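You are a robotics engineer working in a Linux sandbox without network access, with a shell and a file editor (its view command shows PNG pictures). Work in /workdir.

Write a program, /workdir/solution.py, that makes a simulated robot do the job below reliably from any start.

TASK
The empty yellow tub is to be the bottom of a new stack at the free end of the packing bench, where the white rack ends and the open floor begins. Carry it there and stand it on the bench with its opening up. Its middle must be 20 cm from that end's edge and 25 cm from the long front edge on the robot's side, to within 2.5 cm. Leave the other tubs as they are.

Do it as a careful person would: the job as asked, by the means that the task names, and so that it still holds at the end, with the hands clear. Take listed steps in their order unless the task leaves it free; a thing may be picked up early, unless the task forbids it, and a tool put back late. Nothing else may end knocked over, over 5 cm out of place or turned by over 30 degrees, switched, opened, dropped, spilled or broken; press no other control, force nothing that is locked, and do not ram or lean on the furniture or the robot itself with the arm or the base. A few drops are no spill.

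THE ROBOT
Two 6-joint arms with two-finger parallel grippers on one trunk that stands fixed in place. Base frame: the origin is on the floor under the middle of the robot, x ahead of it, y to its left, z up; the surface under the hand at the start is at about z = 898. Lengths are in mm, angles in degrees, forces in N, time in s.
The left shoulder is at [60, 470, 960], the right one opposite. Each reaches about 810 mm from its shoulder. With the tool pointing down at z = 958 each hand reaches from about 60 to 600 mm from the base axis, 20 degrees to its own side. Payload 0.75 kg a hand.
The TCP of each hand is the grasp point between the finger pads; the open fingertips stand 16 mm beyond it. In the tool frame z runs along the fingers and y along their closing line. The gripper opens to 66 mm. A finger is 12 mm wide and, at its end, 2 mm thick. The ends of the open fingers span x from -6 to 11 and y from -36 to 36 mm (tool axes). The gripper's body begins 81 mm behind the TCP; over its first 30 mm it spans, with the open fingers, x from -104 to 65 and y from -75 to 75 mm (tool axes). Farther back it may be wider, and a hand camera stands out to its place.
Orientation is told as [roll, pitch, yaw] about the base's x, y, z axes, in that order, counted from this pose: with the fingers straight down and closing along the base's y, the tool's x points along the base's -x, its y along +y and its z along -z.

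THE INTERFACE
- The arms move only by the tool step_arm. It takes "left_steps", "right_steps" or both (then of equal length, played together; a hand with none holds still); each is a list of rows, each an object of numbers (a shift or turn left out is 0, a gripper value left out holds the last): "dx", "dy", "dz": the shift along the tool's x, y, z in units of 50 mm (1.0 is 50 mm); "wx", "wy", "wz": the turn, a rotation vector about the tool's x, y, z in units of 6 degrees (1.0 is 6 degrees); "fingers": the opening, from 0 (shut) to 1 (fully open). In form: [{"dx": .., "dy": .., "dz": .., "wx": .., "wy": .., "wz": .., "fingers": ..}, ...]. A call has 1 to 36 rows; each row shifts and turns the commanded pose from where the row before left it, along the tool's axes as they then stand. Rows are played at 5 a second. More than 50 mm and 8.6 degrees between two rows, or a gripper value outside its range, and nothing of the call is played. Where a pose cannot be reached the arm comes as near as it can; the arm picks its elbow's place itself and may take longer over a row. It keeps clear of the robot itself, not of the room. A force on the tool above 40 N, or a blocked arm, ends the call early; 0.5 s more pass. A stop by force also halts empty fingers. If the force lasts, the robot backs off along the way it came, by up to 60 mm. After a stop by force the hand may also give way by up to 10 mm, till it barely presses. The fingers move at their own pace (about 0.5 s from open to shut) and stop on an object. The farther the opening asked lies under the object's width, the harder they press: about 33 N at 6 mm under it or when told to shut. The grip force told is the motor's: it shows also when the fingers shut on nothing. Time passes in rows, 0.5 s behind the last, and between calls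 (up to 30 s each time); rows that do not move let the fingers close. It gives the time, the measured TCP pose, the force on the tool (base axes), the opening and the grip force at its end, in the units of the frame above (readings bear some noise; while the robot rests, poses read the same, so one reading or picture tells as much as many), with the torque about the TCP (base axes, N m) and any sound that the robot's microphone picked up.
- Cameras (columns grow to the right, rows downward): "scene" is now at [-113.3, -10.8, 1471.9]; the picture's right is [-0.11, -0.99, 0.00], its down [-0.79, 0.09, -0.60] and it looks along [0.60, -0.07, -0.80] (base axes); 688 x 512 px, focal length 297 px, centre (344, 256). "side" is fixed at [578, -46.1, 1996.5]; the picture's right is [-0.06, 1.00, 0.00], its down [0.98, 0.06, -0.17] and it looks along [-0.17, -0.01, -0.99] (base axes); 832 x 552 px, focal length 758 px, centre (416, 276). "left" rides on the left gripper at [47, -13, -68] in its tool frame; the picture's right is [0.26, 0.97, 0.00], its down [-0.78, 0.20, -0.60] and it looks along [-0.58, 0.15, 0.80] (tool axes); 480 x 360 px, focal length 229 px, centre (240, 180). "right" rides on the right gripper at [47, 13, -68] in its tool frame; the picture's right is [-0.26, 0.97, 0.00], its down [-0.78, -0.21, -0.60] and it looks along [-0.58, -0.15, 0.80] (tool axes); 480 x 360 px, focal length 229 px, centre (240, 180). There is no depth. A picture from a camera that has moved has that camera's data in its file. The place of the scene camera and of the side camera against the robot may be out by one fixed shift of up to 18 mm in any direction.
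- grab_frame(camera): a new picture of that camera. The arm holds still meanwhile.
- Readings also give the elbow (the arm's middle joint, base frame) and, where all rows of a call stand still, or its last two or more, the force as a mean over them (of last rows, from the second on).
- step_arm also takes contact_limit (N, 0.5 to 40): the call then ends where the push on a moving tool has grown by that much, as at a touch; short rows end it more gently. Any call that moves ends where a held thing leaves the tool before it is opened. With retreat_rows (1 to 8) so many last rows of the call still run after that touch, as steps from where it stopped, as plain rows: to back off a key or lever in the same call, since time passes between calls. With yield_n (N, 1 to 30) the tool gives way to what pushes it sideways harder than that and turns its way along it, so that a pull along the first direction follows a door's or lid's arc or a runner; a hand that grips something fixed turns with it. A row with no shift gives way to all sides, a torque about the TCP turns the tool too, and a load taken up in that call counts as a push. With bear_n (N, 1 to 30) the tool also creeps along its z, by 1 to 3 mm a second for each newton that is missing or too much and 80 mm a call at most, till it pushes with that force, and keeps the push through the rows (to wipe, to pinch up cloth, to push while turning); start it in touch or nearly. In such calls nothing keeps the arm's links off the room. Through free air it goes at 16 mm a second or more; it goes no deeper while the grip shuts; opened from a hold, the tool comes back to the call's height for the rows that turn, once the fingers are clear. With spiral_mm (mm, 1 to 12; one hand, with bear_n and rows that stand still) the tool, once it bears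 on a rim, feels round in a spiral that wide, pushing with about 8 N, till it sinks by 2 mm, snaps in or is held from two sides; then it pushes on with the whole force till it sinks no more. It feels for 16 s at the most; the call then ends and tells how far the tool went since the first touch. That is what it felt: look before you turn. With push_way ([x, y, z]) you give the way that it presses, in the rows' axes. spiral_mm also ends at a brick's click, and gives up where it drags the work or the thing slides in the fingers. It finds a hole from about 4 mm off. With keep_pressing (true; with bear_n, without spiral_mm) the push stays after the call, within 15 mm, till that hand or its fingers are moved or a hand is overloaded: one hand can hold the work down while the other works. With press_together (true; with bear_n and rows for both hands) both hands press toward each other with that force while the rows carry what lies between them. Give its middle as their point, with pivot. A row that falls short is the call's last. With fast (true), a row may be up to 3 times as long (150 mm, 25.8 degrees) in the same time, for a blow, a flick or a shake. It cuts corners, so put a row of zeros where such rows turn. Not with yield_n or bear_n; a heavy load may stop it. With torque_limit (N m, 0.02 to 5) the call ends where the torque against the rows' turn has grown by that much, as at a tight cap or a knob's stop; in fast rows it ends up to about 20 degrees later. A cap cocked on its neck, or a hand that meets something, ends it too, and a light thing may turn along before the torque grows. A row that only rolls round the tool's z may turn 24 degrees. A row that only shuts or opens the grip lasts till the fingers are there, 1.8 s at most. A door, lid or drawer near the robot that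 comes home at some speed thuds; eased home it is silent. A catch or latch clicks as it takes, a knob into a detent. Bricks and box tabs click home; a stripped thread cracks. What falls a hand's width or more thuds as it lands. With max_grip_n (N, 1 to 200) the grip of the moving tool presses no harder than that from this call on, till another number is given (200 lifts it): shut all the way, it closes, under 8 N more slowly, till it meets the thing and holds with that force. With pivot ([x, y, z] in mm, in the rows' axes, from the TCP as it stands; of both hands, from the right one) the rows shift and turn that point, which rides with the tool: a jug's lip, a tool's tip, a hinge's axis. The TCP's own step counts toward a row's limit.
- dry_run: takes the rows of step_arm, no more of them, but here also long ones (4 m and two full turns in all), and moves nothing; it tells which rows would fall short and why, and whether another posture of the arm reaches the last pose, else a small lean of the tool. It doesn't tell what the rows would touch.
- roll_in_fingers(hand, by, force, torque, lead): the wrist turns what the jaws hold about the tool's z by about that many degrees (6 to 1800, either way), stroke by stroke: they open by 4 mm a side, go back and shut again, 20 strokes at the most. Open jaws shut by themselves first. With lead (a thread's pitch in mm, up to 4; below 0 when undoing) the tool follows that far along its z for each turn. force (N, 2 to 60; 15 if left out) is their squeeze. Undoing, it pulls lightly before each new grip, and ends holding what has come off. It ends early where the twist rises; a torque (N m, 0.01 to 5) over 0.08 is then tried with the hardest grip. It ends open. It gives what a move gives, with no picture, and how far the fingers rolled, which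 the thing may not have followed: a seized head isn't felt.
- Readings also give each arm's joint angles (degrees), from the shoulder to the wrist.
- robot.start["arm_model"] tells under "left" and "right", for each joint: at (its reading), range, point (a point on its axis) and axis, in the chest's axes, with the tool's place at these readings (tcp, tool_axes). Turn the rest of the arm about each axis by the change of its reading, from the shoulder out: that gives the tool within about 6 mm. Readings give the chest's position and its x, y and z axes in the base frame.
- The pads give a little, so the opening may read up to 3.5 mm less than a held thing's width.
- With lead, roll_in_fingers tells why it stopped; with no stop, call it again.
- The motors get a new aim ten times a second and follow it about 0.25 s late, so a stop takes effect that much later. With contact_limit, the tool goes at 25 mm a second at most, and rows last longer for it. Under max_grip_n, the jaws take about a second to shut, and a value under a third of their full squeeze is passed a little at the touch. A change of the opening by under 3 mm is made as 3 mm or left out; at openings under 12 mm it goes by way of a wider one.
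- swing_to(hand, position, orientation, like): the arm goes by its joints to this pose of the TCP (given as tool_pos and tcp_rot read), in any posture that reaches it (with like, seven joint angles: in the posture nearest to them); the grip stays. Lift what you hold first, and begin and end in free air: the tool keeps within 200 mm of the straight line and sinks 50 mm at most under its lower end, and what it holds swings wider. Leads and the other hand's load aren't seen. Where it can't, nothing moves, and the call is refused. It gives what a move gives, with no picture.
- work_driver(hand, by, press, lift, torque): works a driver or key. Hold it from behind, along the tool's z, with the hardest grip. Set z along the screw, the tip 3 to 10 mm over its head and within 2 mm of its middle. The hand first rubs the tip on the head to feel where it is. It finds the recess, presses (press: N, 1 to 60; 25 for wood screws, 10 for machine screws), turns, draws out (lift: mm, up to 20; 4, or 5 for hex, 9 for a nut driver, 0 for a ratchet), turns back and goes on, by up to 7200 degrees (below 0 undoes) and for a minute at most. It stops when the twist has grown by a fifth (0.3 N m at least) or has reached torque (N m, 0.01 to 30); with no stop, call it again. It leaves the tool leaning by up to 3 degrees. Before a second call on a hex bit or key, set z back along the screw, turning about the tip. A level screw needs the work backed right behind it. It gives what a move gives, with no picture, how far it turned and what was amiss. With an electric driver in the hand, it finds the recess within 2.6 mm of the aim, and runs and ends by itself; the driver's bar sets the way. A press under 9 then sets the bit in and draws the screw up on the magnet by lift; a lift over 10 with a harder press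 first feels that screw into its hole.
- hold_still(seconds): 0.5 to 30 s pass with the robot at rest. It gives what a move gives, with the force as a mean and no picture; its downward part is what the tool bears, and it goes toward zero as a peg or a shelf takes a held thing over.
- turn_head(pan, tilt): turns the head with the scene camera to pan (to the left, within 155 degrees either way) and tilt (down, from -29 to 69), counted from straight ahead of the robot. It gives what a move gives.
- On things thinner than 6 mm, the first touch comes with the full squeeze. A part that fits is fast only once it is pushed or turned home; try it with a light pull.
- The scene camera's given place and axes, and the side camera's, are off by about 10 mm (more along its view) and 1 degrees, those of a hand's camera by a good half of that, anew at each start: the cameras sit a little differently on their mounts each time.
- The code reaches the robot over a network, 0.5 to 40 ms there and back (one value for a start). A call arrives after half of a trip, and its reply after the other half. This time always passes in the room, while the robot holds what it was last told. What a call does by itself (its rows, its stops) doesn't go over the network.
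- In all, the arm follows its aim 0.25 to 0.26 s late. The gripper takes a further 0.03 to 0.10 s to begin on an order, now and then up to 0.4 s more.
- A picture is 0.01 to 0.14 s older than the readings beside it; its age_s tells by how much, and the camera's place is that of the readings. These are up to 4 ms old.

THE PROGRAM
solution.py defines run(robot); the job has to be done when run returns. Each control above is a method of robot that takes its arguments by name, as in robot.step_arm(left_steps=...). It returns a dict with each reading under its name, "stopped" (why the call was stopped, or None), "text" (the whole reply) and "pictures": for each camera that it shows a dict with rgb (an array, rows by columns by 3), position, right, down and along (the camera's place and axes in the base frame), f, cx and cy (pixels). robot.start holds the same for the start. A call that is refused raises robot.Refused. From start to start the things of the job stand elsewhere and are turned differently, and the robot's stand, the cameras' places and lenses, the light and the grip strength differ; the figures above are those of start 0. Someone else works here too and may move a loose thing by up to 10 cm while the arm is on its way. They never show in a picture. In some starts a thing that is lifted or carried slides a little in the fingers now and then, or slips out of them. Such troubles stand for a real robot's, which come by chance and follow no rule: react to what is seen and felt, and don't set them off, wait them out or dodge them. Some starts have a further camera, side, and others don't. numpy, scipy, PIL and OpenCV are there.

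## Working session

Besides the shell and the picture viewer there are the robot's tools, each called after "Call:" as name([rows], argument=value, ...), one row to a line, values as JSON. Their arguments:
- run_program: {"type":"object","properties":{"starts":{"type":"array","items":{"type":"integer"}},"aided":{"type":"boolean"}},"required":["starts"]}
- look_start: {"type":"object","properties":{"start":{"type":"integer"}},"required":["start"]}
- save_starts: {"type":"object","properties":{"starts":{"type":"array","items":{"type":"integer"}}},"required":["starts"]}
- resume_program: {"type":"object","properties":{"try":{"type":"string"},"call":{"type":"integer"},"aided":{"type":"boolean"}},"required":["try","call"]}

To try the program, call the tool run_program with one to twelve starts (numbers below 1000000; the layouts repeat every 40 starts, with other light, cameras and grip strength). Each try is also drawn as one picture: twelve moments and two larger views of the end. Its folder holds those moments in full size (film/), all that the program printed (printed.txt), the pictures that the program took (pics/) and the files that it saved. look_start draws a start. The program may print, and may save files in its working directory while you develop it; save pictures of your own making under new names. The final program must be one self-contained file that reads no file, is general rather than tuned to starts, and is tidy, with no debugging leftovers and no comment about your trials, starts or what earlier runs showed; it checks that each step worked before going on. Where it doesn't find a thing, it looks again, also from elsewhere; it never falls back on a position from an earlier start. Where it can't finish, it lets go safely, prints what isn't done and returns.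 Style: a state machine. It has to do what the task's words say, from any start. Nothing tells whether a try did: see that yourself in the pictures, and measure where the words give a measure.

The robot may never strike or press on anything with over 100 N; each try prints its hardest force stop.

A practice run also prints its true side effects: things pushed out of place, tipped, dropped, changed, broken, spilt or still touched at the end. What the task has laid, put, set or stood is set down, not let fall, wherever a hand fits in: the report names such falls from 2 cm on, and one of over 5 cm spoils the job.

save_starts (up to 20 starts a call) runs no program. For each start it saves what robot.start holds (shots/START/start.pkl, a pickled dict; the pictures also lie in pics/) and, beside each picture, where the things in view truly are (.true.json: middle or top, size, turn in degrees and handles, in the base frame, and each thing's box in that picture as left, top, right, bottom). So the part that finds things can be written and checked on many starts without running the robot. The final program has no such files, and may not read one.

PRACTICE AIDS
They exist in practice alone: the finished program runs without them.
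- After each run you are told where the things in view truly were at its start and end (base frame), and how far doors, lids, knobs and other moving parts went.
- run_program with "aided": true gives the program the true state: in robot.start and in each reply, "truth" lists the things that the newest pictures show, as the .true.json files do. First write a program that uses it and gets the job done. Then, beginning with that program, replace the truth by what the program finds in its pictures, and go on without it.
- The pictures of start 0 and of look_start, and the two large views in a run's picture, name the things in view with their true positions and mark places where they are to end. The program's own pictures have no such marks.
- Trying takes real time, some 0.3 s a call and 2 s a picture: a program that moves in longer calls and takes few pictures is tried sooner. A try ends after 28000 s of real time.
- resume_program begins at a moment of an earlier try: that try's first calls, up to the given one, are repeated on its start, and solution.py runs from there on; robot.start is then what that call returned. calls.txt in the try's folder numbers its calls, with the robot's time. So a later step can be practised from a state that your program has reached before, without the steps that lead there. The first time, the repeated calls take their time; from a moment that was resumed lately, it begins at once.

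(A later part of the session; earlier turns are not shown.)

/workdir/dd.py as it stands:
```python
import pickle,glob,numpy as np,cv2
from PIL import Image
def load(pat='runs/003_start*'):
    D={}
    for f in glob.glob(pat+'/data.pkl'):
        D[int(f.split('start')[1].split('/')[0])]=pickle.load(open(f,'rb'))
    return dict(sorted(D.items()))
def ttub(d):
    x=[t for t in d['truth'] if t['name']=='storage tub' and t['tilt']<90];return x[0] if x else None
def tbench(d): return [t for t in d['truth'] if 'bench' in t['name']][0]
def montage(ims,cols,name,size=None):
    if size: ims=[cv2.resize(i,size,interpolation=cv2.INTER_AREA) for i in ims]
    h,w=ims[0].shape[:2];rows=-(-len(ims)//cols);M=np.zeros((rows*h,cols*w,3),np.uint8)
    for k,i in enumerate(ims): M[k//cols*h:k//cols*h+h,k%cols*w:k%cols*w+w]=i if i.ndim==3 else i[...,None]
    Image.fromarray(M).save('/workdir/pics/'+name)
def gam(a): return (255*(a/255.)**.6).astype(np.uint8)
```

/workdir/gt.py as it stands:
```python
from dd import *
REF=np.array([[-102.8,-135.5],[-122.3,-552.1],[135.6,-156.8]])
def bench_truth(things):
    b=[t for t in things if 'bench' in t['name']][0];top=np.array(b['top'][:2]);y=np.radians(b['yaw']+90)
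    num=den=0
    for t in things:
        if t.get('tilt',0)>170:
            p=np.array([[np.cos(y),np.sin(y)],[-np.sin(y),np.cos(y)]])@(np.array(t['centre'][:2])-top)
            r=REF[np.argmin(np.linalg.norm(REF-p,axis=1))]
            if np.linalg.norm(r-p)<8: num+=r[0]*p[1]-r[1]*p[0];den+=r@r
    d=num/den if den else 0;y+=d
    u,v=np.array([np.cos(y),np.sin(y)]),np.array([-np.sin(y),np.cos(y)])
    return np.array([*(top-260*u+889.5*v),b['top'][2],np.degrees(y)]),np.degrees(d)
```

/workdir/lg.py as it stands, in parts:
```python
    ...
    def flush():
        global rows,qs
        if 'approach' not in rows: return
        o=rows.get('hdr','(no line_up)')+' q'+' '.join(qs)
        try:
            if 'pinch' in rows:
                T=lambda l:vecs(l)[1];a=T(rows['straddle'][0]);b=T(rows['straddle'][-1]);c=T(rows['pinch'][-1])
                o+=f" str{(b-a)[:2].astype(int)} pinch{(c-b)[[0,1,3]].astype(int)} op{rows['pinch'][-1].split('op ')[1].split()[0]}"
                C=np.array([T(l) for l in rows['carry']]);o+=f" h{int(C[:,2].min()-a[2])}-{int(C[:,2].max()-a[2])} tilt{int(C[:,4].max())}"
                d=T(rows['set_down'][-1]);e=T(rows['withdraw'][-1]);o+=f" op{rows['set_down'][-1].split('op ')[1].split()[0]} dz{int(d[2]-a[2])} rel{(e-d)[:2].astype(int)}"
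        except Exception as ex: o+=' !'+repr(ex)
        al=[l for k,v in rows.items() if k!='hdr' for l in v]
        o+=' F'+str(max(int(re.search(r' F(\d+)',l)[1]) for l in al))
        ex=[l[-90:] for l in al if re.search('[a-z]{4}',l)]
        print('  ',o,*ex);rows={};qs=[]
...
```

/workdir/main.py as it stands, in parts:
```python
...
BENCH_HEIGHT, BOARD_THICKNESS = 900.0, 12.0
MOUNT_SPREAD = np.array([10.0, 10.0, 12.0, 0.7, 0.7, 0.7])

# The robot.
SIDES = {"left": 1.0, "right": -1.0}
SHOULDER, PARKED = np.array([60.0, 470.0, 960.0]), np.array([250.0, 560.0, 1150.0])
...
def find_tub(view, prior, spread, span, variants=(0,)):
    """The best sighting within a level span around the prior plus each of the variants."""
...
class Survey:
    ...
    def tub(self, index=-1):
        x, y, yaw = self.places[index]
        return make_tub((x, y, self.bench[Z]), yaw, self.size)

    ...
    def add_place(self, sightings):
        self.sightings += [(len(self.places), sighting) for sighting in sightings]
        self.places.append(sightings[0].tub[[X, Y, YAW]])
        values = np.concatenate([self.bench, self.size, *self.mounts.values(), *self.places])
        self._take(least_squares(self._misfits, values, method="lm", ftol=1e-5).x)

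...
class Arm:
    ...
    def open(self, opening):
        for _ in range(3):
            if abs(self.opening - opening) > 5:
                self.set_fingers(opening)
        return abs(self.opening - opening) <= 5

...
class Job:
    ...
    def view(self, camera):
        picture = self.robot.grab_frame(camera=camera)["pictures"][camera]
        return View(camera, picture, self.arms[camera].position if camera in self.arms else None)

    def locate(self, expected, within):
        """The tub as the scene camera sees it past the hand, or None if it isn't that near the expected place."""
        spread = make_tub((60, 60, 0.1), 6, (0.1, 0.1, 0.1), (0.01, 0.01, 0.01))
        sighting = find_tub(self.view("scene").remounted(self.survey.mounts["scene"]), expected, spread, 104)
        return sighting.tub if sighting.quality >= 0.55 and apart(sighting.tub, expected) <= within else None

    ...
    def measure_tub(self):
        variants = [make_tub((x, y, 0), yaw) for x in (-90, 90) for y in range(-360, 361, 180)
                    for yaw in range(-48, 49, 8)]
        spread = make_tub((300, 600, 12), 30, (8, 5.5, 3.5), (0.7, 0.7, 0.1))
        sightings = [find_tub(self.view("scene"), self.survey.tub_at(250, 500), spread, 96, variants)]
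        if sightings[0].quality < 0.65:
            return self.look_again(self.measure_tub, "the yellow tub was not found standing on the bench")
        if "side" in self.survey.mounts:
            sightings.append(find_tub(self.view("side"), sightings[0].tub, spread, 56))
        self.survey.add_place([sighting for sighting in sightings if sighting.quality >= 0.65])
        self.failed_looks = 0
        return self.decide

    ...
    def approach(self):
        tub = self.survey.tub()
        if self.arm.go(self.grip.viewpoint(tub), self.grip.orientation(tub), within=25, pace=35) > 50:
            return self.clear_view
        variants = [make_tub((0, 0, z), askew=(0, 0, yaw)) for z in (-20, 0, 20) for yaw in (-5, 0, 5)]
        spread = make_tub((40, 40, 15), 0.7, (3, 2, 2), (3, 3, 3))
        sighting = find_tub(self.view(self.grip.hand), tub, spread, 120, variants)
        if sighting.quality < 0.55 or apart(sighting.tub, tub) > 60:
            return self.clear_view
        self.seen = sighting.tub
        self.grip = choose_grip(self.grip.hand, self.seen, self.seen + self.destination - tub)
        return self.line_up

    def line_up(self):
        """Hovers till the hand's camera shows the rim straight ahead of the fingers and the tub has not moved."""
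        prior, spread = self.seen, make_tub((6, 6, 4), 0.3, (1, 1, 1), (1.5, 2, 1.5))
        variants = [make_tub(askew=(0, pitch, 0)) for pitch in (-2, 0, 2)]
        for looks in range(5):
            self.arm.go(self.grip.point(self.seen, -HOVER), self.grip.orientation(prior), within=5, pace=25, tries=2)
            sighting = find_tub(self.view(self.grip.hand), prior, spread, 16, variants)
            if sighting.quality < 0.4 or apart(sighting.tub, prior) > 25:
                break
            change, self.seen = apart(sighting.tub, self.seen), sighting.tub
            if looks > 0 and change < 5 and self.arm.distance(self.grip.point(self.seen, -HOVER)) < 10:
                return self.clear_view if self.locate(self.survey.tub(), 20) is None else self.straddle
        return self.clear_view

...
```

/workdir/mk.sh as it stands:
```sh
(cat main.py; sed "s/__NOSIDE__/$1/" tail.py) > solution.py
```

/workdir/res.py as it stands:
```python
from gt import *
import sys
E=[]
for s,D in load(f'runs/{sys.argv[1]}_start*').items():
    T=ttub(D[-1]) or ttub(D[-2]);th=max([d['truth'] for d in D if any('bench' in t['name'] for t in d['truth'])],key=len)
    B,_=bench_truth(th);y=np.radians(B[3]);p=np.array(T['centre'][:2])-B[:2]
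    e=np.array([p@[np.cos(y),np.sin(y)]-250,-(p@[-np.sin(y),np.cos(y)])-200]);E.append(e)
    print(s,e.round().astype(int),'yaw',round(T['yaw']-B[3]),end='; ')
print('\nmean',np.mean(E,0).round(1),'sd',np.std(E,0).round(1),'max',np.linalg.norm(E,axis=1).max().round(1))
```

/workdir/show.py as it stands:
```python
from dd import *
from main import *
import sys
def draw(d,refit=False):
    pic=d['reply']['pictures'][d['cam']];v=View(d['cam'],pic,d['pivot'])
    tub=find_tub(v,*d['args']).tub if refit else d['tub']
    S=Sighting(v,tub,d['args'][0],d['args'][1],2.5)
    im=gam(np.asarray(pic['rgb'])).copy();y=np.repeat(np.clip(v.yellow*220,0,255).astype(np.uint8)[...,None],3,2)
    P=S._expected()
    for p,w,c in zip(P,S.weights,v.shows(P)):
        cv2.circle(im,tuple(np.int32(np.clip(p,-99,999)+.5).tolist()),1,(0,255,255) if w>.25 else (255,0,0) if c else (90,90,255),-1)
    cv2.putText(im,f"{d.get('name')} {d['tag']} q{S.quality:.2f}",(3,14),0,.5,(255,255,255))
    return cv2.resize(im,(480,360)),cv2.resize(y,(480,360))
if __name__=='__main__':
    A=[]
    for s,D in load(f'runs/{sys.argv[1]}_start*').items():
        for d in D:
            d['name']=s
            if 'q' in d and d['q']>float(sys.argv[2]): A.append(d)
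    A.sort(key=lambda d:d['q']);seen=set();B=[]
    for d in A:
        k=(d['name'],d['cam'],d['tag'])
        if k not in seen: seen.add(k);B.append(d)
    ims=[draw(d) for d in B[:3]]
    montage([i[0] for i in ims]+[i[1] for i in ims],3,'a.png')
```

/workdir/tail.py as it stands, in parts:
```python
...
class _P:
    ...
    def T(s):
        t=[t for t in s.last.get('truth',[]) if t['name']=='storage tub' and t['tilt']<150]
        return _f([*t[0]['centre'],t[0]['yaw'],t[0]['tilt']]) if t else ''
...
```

```bash
cd /workdir && python3 - <<'EOF'
s=open('ev.py').read()
s=s.replace("th=max([json.load(open(f'shots/{s}/pics/000_{c}.true.json'))['things'] for c in('scene','side')],key=len)","th=sum([json.load(open(f'shots/{k}/pics/000_{c}.true.json'))['things'] for k in (s,s%40) for c in('scene','side')],[])")
open('ev.py','w').write(s)
EOF
time python3 ev.py
```

```text
132 q0.65 m1.12 [-2 -9  3  0  3  3  3] side q0.80 [ 5 14  4  1  3  4  3] false 0.30
19 q0.66 m1.14 [  1 -19   4   0  -6   3   1] side q0.82 [5 4 9 1 1 1 2] false 0.46
47 q0.67 m1.25 [18 27 -5  1 -3  4 -3] side q0.83 [ 9 -3  2  0  5  5 -3] false 0.30
80 q0.68 m1.24 [24  0 -1 -1  4  3  0] side q0.91 [ 5  6 -2 -1  3  3  0] false 0.38
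133 q0.70 m1.30 [-18   0   6   0 -16   9   0] side q0.85 [-2  8  8  0 -1  0  0] false 0.34
285 q0.70 m1.21 [  5 -17 -11   0   6   5   3] side q0.79 [ -1 -12 -12   0   5   5   3] false 0.49
172 q0.72 m1.31 [  5 -19  -2   2   2   0   3] side q0.72 [ 6 -5  3  0  4  2  3] false 0.44
168 q0.74 m1.40 [10 -6  4  1 11  5 -1] side q0.89 [ 27 -12   0  -1   8   4  -1] false 0.34
202 q0.75 m1.33 [-1  5 15 -1  2  3 -1] side q0.75 [ 6  1 14  0 -1  3 -1] false 0.27
54 q0.76 m1.34 [-19   1  16  -1  -5  -1   1] side q0.90 [-4 11 22  0 -1  0  2] false 0.34
207 q0.76 m1.43 [ 2  8 -2  0 -3  4 -2] side q0.87 [-4  5  6  0  5  5 -1] false 0.23
281 q0.86 m1.64 [-4  2 -4  1 -5  3  3] side q0.67 [  5 -18  -2   0   2   1   2] false 0.41
296 q0.77 m1.42 [-11   5  -2   0   1   5   2] side q0.83 [-4  1 -2  0  4  3  1] false 0.50
173 q0.77 m1.41 [ -9 -10  -1   1 -11   2  -1] side q0.70 [ 9 -5  4  0 -1  0 -1] false 0.39
246 q0.78 m1.51 [-1  3  5 -1  1  1 -4] side q0.89 [ -1 -17   7   0   4   1  -3] false 0.26
259 q0.78 m1.43 [-5 12 -7 -1 -8  2 -2] side q0.78 [-26   1   2   0   5  -1  -1] false 0.49
242 q0.78 m1.48 [  5 -21   8   0   0   1  -2] side q0.87 [ 0  2  8  0 -1  2 -2] false 0.24
283 q0.79 m1.48 [-13   1   6   0  -8   0  -2] side q0.90 [ 8  7  9  0 -4 -1 -2] false 0.55
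135 q0.80 m1.46 [  7 -20  -5  -1  -4   4   0] side q0.84 [ 2 -5 -1  0  3  2  0] false 0.45
2 q0.80 m1.42 [-1  8  2 -1  0  0 -3] side q0.80 [14 -6  5  0  2  0 -3] false 0.35
5 q0.80 m1.44 [10 -6 -3 -1 10  7  3] side q0.92 [-17  -1  -6  -1   9   6   3] false 0.46
123 q0.80 m1.52 [-5 14  8  0 -8  0 -1] side q0.88 [ 6 -1  9  0 -5 -2 -1] false 0.47
false [0.56 0.56 0.58 0.61 0.92 0.97 0.98 0.98 0.98 0.98 0.98 0.98]
gross [] []
real	0m53.343s
user	1m42.984s
sys	0m0.766s
```

```bash
cd /workdir && python3 - <<'EOF'
s=open('main.py').read()
def rep(a,b):
    global s
    assert s.count(a)==1,(a,s.count(a))
    s=s.replace(a,b)
rep("MOUNT_SPREAD = np.array([10.0, 10.0, 12.0, 0.7, 0.7, 0.7])\n","MOUNT_SPREAD = np.array([10.0, 10.0, 12.0, 0.7, 0.7, 0.7])\n# How much of the tub's outline has to show: the wood may be nearly as yellow as the tub.\nFAINT, CLEAR = 0.4, 0.6\n")
rep("sighting.quality >= 0.55 and apart","sighting.quality >= FAINT and apart")
rep("if sightings[0].quality < 0.65:","if sightings[0].quality < np.interp(self.failed_looks, [0, 3], [CLEAR, FAINT]):")
rep("self.survey.add_place([sighting for sighting in sightings if sighting.quality >= 0.65])","self.survey.add_place(sightings)")
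rep("""            sightings.append(find_tub(self.view("side"), sightings[0].tub, spread, 56))
""","""            from_side = find_tub(self.view("side"), sightings[0].tub, spread, 56)
            sightings += [from_side] if from_side.quality >= CLEAR else []
""")
rep("sighting.quality < 0.55 or apart","sighting.quality < FAINT or apart")
rep("sighting.quality < 0.4 or apart","sighting.quality < FAINT or apart")
open('main.py','w').write(s)
l=open('lg.py').read()
l=l.replace("b=T(rows['straddle'][-1])","b=a").replace("str{(b-a)[:2].astype(int)} ","")
open('lg.py','w').write(l)
EOF
sh mk.sh True; cat > rep.sh <<'EOF'
python3 res.py $1; python3 lg.py $1 | grep -v 'END None' | tr '\n' ' ' | sed 's/== /\n/g; s/  */ /g; s/decide //g; s/\.0,//g'; echo
EOF
```

```text
(no output)
```

Call:
run_program(starts=[132,80,133,285,172,168,202,207,296,173,246,259], aided=true)

```text
start 132: the program ran to its end; ended at 94 s after 73 calls; force stops 0; side effects: none; picture: runs/019_start132/film.png
truly, at the start (base frame, mm): storage tub middle [544.0, -171.0, 956.0], turned 3.0 degrees; packing bench top [561.0, -538.0, 890.0], turned -87.0 degrees
truly, at the end (base frame, mm): storage tub middle [503.0, 150.0, 956.0], turned 4.0 degrees; packing bench top [561.0, -538.0, 890.0], turned -87.0 degrees; storage tub middle [466.0, -681.0, 956.0], turned -93.0 degrees

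start 80: the program ran to its end; ended at 103 s after 83 calls; force stops 0; side effects: none; picture: runs/019_start80/film.png
truly, at the start (base frame, mm): storage tub middle [488.0, -254.0, 965.0], turned 2.0 degrees; packing bench top [555.0, -528.0, 898.0], turned -88.0 degrees; storage tub middle [457.0, -667.0, 965.0], turned -95.0 degrees; storage tub middle [452.0, -1084.0, 965.0], turned 91.0 degrees; storage tub middle [696.0, -681.0, 965.0], turned 88.0 degrees
truly, at the end (base frame, mm): storage tub middle [514.0, 160.0, 965.0], turned 2.0 degrees; packing bench top [555.0, -528.0, 898.0], turned -88.0 degrees; storage tub middle [457.0, -667.0, 965.0], turned -95.0 degrees

start 133: the program ran to its end; ended at 66 s after 52 calls; force stops 0; side effects: none; picture: runs/019_start133/film.png
truly, at the start (base frame, mm): storage tub middle [434.0, -311.0, 961.0], turned -6.0 degrees; packing bench top [475.0, -666.0, 894.0], turned -96.0 degrees
truly, at the end (base frame, mm): storage tub middle [530.0, 21.0, 961.0], turned -5.0 degrees; packing bench top [475.0, -666.0, 894.0], turned -96.0 degrees; storage tub middle [359.0, -792.0, 961.0], turned -102.0 degrees

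start 285: the program ran to its end; ended at 94 s after 73 calls; force stops 0; side effects: none; picture: runs/019_start285/film.png
truly, at the start (base frame, mm): storage tub middle [498.0, -286.0, 976.0], turned -3.0 degrees; packing bench top [513.0, -573.0, 910.0], turned -93.0 degrees
truly, at the end (base frame, mm): storage tub middle [532.0, 126.0, 976.0], turned -2.0 degrees; packing bench top [513.0, -573.0, 910.0], turned -93.0 degrees; storage tub middle [403.0, -704.0, 976.0], turned -100.0 degrees

start 172: the program ran to its end; ended at 93 s after 73 calls; force stops 0; side effects: none; picture: runs/019_start172/film.png
truly, at the start (base frame, mm): storage tub middle [544.0, -171.0, 956.0], turned 3.0 degrees; packing bench top [561.0, -538.0, 890.0], turned -87.0 degrees
truly, at the end (base frame, mm): storage tub middle [502.0, 151.0, 956.0], turned 4.0 degrees; packing bench top [561.0, -538.0, 890.0], turned -87.0 degrees; storage tub middle [467.0, -681.0, 956.0], turned -93.0 degrees

start 168: the program ran to its end; ended at 94 s after 73 calls; force stops 0; side effects: none; picture: runs/019_start168/film.png
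truly, at the start (base frame, mm): storage tub middle [494.0, -369.0, 960.0], turned 1.0 degrees; packing bench top [563.0, -574.0, 892.0], turned -89.0 degrees
truly, at the end (base frame, mm): storage tub middle [536.0, 121.0, 960.0], turned 1.0 degrees; packing bench top [563.0, -574.0, 892.0], turned -89.0 degrees; storage tub middle [462.0, -712.0, 960.0], turned -96.0 degrees

start 202: the program ran to its end; ended at 52 s after 39 calls; force stops 0; side effects: none; picture: runs/019_start202/film.png
truly, at the start (base frame, mm): storage tub middle [485.0, -271.0, 968.0], turned 1.0 degrees; packing bench top [517.0, -656.0, 898.0], turned -89.0 degrees
truly, at the end (base frame, mm): storage tub middle [498.0, 33.0, 968.0], turned 0.0 degrees; packing bench top [517.0, -656.0, 898.0], turned -89.0 degrees; storage tub middle [415.0, -793.0, 968.0], turned -96.0 degrees

start 207: the program ran to its end; ended at 88 s after 69 calls; force stops 0; side effects: none; picture: runs/019_start207/film.png
truly, at the start (base frame, mm): storage tub middle [513.0, -140.0, 978.0], turned 7.0 degrees; packing bench top [620.0, -548.0, 909.0], turned -83.0 degrees
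truly, at the end (base frame, mm): storage tub middle [529.0, 135.0, 978.0], turned 5.0 degrees; packing bench top [620.0, -548.0, 909.0], turned -83.0 degrees; storage tub middle [533.0, -696.0, 979.0], turned -90.0 degrees

start 296: the program ran to its end; ended at 108 s after 83 calls; force stops 0; side effects: none; picture: runs/019_start296/film.png
truly, at the start (base frame, mm): storage tub middle [474.0, -199.0, 967.0], turned -4.0 degrees; packing bench top [496.0, -578.0, 900.0], turned -94.0 degrees
truly, at the end (base frame, mm): storage tub middle [528.0, 115.0, 967.0], turned -5.0 degrees; packing bench top [496.0, -578.0, 900.0], turned -94.0 degrees; storage tub middle [384.0, -707.0, 967.0], turned -101.0 degrees

start 173: the program ran to its end; ended at 116 s after 98 calls; force stops 0; side effects: none; picture: runs/019_start173/film.png
truly, at the start (base frame, mm): storage tub middle [434.0, -311.0, 961.0], turned -6.0 degrees; packing bench top [475.0, -666.0, 894.0], turned -96.0 degrees
truly, at the end (base frame, mm): storage tub middle [532.0, 21.0, 961.0], turned -7.0 degrees; packing bench top [475.0, -666.0, 894.0], turned -96.0 degrees; storage tub middle [359.0, -792.0, 961.0], turned -102.0 degrees

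start 246: the program ran to its end; ended at 94 s after 74 calls; force stops 0; side effects: none; picture: runs/019_start246/film.png
truly, at the start (base frame, mm): storage tub middle [472.0, -410.0, 964.0], turned -7.0 degrees; packing bench top [490.0, -627.0, 894.0], turned -97.0 degrees
truly, at the end (base frame, mm): storage tub middle [557.0, 62.0, 964.0], turned -8.0 degrees; packing bench top [490.0, -627.0, 894.0], turned -97.0 degrees; storage tub middle [372.0, -751.0, 964.0], turned -104.0 degrees

start 259: the program ran to its end; ended at 87 s after 69 calls; force stops 0; side effects: none; picture: runs/019_start259/film.png
truly, at the start (base frame, mm): storage tub middle [480.0, -226.0, 978.0], turned 6.0 degrees; packing bench top [584.0, -570.0, 909.0], turned -84.0 degrees
truly, at the end (base frame, mm): storage tub middle [502.0, 111.0, 978.0], turned 7.0 degrees; packing bench top [584.0, -570.0, 909.0], turned -84.0 degrees; storage tub middle [496.0, -716.0, 978.0], turned -91.0 degrees
```

```bash
cd /workdir && sh rep.sh $(ls runs | tail -1 | cut -c1-3)
```

```text
80 [-8  1] yaw 0; 132 [-5 -1] yaw 0; 133 [0 0] yaw 0; 168 [-5 -6] yaw 0; 172 [-6 -2] yaw 0; 173 [0 0] yaw -1; 202 [-3  0] yaw -1; 207 [0 1] yaw -2; 246 [-5 -3] yaw -1; 259 [1 4] yaw 1; 285 [ -6 -10] yaw 1; 296 [-4 -4] yaw -1; 
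mean [-3.4 -1.6] sd [2.8 3.4] max 11.3

019_start132 [272.7 525.8] (right, 24 [-34 191 0], 561) qsc90 83 89 90 sc90 sc85 ^ sc93 pinch[0 4 1] op5.0 h33-40 tilt1 op4.8 dz1 rel[ 0 -1] F30 [249.1 331.7] (left, 15 [-7 131 -1], 553) q84 74 68 sc89 sc88 ^ CHECK sc89 sc96 pinch[1 4 1] op2.5 h18-35 tilt3 op2.6 dz0 rel[0 0] F31 [249.1 199.6] 
019_start133 [182.8 541.0] (right, 28 [101 333 0], 555) qsc91 69 78 81 sc90 sc83 ^ CHECK sc82 ^ CHECK sc86 sc95 pinch[ 0 14 0] op5.8 h16-23 tilt8 op6.4 dz0 rel[0 0] F30 [246.7 201.8] 
019_start168 [200.2 695.9] (right, 20 [-2 381 -0], 559) qsc98 96 91 87 sc98 sc95 ^ sc98 pinch[0 6 0] op5.3 h39-48 tilt2 op3.7 dz1 rel[0 0] F30 [202.2 310.3] (left, 15 [47 110 -0], 563) q89 82 81 sc96 sc90 ^ CHECK sc88 sc97 pinch[ 2 -15 0] op3.7 h23-37 tilt3 op3.2 dz1 rel[0 0] F30 [249.8 196.8] 
019_start172 [274.2 528.3] (right, 28 [-36 192 -1], 559) qsc81 72 90 89 sc80 sc71 ^ sc87 pinch[1 1 0] op3.1 h32-37 tilt2 op3.1 dz0 rel[0 0] F31 [249.3 332.3] (left, 15 [-8 132 1], 565) q85 79 76 sc89 sc85 ^ CHECK sc86 sc87 pinch[ 3 -15 1] op2.9 h16-38 tilt3 op2.9 dz1 rel[0 0] F33 [249.5 198.9] 
019_start173 [168.7 612.6] (right, 28 [121 403 0], 558) qsc94 89 35 sc94 F17 [169.3 612.4] (right, 28 [120 403 0], 558) q86 36 sc94 F16 [169.7 612.5] (right, 28 [119 403 0], 559) q88 54 52 sc95 sc87 ^ CHECK sc83 ^ CHECK sc82 sc95 pinch[-4 8 3] op2.9 h13-41 tilt6 op2.5 dz3 rel[0 1] F32 [243.0 203.8] (left, 28 [7 3 -2], 552) q76 85 86 sc93 sc90 ^ CHECK sc89 sc94 pinch[ 0 -8 0] op6.5 h33-37 tilt1 op6.5 dz1 rel[0 0] F29 [249.4 200.0] 
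019_start202 [235.9 508.0] (right, 24 [13 308 -0], 562) qsc92 91 91 90 sc93 sc85 ^ CHECK sc88 sc95 pinch[0 1 0] op3.7 h34-38 tilt2 op3.6 dz0 rel[0 0] F31 [252.5 201.3] 
019_start207 [200.9 467.9] (right, 20 [-18 150 -0], 560) qsc97 94 92 91 sc97 sc90 ^ sc97 pinch[ 0 -2 0] op3.3 h35-37 tilt1 op3.3 dz1 rel[0 0] F30 [199.0 324.9] (left, 15 [37 130 -0], 563) q94 87 87 sc96 sc92 ^ CHECK sc91 sc97 pinch[ 1 -1 1] op2.6 h16-32 tilt4 op2.4 dz2 rel[0 0] F37 [248.6 202.5] 
019_start246 [216.8 671.1] (right, 24 [37 434 0], 559) qsc98 90 90 88 sc98 sc94 ^ sc98 pinch[ 0 10 0] op4.3 h33-46 tilt3 op4.0 dz0 rel[-1 0] F25 [202.3 249.6] (left, 24 [53 43 -1], 562) q92 92 92 sc98 sc90 ^ CHECK sc90 sc98 pinch[ 0 -5 0] op5.0 h33-34 tilt1 op5.0 dz0 rel[-1 0] F27 [246.7 199.5] 
019_start259 [190.8 532.1] (right, 20 [9 241 1], 565) qsc93 85 69 76 sc94 sc88 ^ sc96 pinch[ 2 -8 -1] op3.5 h31-42 tilt3 op3.2 dz1 rel[ 0 -1] F34 [219.7 296.8] (left, 20 [20 99 -1], 562) q79 80 84 sc94 sc93 ^ CHECK sc89 sc96 pinch[ 2 -6 0] op3.9 h20-34 tilt3 op3.7 dz2 rel[-1 2] F30 [247.5 200.5] 
019_start285 [239.4 621.5] (right, 24 [-0 314 -0], 559) qsc94 88 86 88 sc93 sc89 ^ sc95 pinch[0 5 0] op4.8 h28-36 tilt3 op4.8 dz0 rel[0 0] F30 [222.3 304.0] (left, 20 [32 103 -0], 560) q92 83 83 sc93 sc88 ^ CHECK sc90 sc96 pinch[ 1 -7 1] op2.8 h16-34 tilt3 op2.8 dz0 rel[0 0] F31 [250.0 193.5] 
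019_start296 [248.5 601.2] (right, 24 [18 277 -1], 563) qsc93 93 88 92 sc93 sc88 ^ sc97 pinch[0 3 0] op4.2 h34-39 tilt1 op4.2 dz1 rel[ 0 -1] F28 [242.9 313.8] (left, 20 [14 113 -1], 564) q89 78 84 sc97 sc90 ^ CHECK sc88 ^ CHECK sc86 sc97 pinch[-1 -6 0] op4.6 h17-44 tilt3 op3.0 dz3 rel[0 1] F29 [250.0 202.4] 
019_start80 [209.2 625.3] (right, 20 [6 262 0], 558) qsc66 70 85 89 sc69 sc64 ^ sc76 pinch[0 1 0] op3.6 h30-37 tilt2 op3.6 dz0 rel[0 0] F27 [220.4 357.2] (left, 15 [24 158 0], 564) q83 70 62 sc74 sc72 ^ CHECK sc80 ^ CHECK sc82 sc88 pinch[ 2 -3 0] op2.9 h16-43 tilt4 op2.9 dz0 rel[ 0 -1] F29 [248.7 200.8] 
```

```bash
cd /workdir && python3 show.py 019 0.2; grep -E "fit right|fit scene" runs/019_start173/log.txt | head -10; grep -E "fit right" runs/019_start133/log.txt
```

```text
  fit scene [401 -391 897 -5 329 210 134] [-0.2 -0.0 0.0] q0.94 m1.77 [411 -383 961 -6 0]
  fit right [396 -379 886 -6 329 211 134] [-3.5 -3.9 -3.6] q0.89 m1.66 [411 -383 961 -6 0]
  fit right [397 -377 886 -6 329 211 134] [-3.6 -4.1 -2.2] q0.35 m0.69 [411 -383 961 -6 0]
  fit scene [403 -390 899 -6 330 210 134] [-0.2 -0.2 0.0] q0.94 m1.77 [411 -383 961 -6 0]
  fit right [397 -379 886 -6 330 211 134] [-3.7 -4.1 -3.5] q0.86 m1.60 [411 -383 961 -6 0]
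  fit right [398 -377 886 -6 330 211 134] [-3.6 -4.4 -2.4] q0.36 m0.67 [411 -383 961 -6 0]
  fit scene [403 -391 898 -6 330 210 134] [-0.2 -0.2 0.0] q0.94 m1.78 [411 -383 961 -6 0]
  fit right [399 -375 887 -6 330 211 134] [-4.0 -3.2 -3.6] q0.88 m1.63 [411 -383 961 -6 0]
  fit right [399 -377 887 -6 330 211 134] [-3.7 -3.7 -0.5] q0.54 m0.98 [411 -383 961 -6 0]
  fit right [399 -377 887 -6 330 211 134] [-3.8 -3.6 -0.8] q0.52 m0.97 [411 -383 961 -6 0]
  fit right [385 -306 900 -6 328 214 136] [1.7 -2.4 -2.6] q0.69 m1.25 [434 -311 961 -6 0]
  fit right [386 -300 901 -6 328 213 136] [1.3 -1.8 -0.5] q0.78 m1.41 [434 -311 961 -6 0]
  fit right [386 -300 900 -6 328 213 136] [1.2 -1.7 -0.6] q0.81 m1.46 [434 -311 961 -6 0]
```

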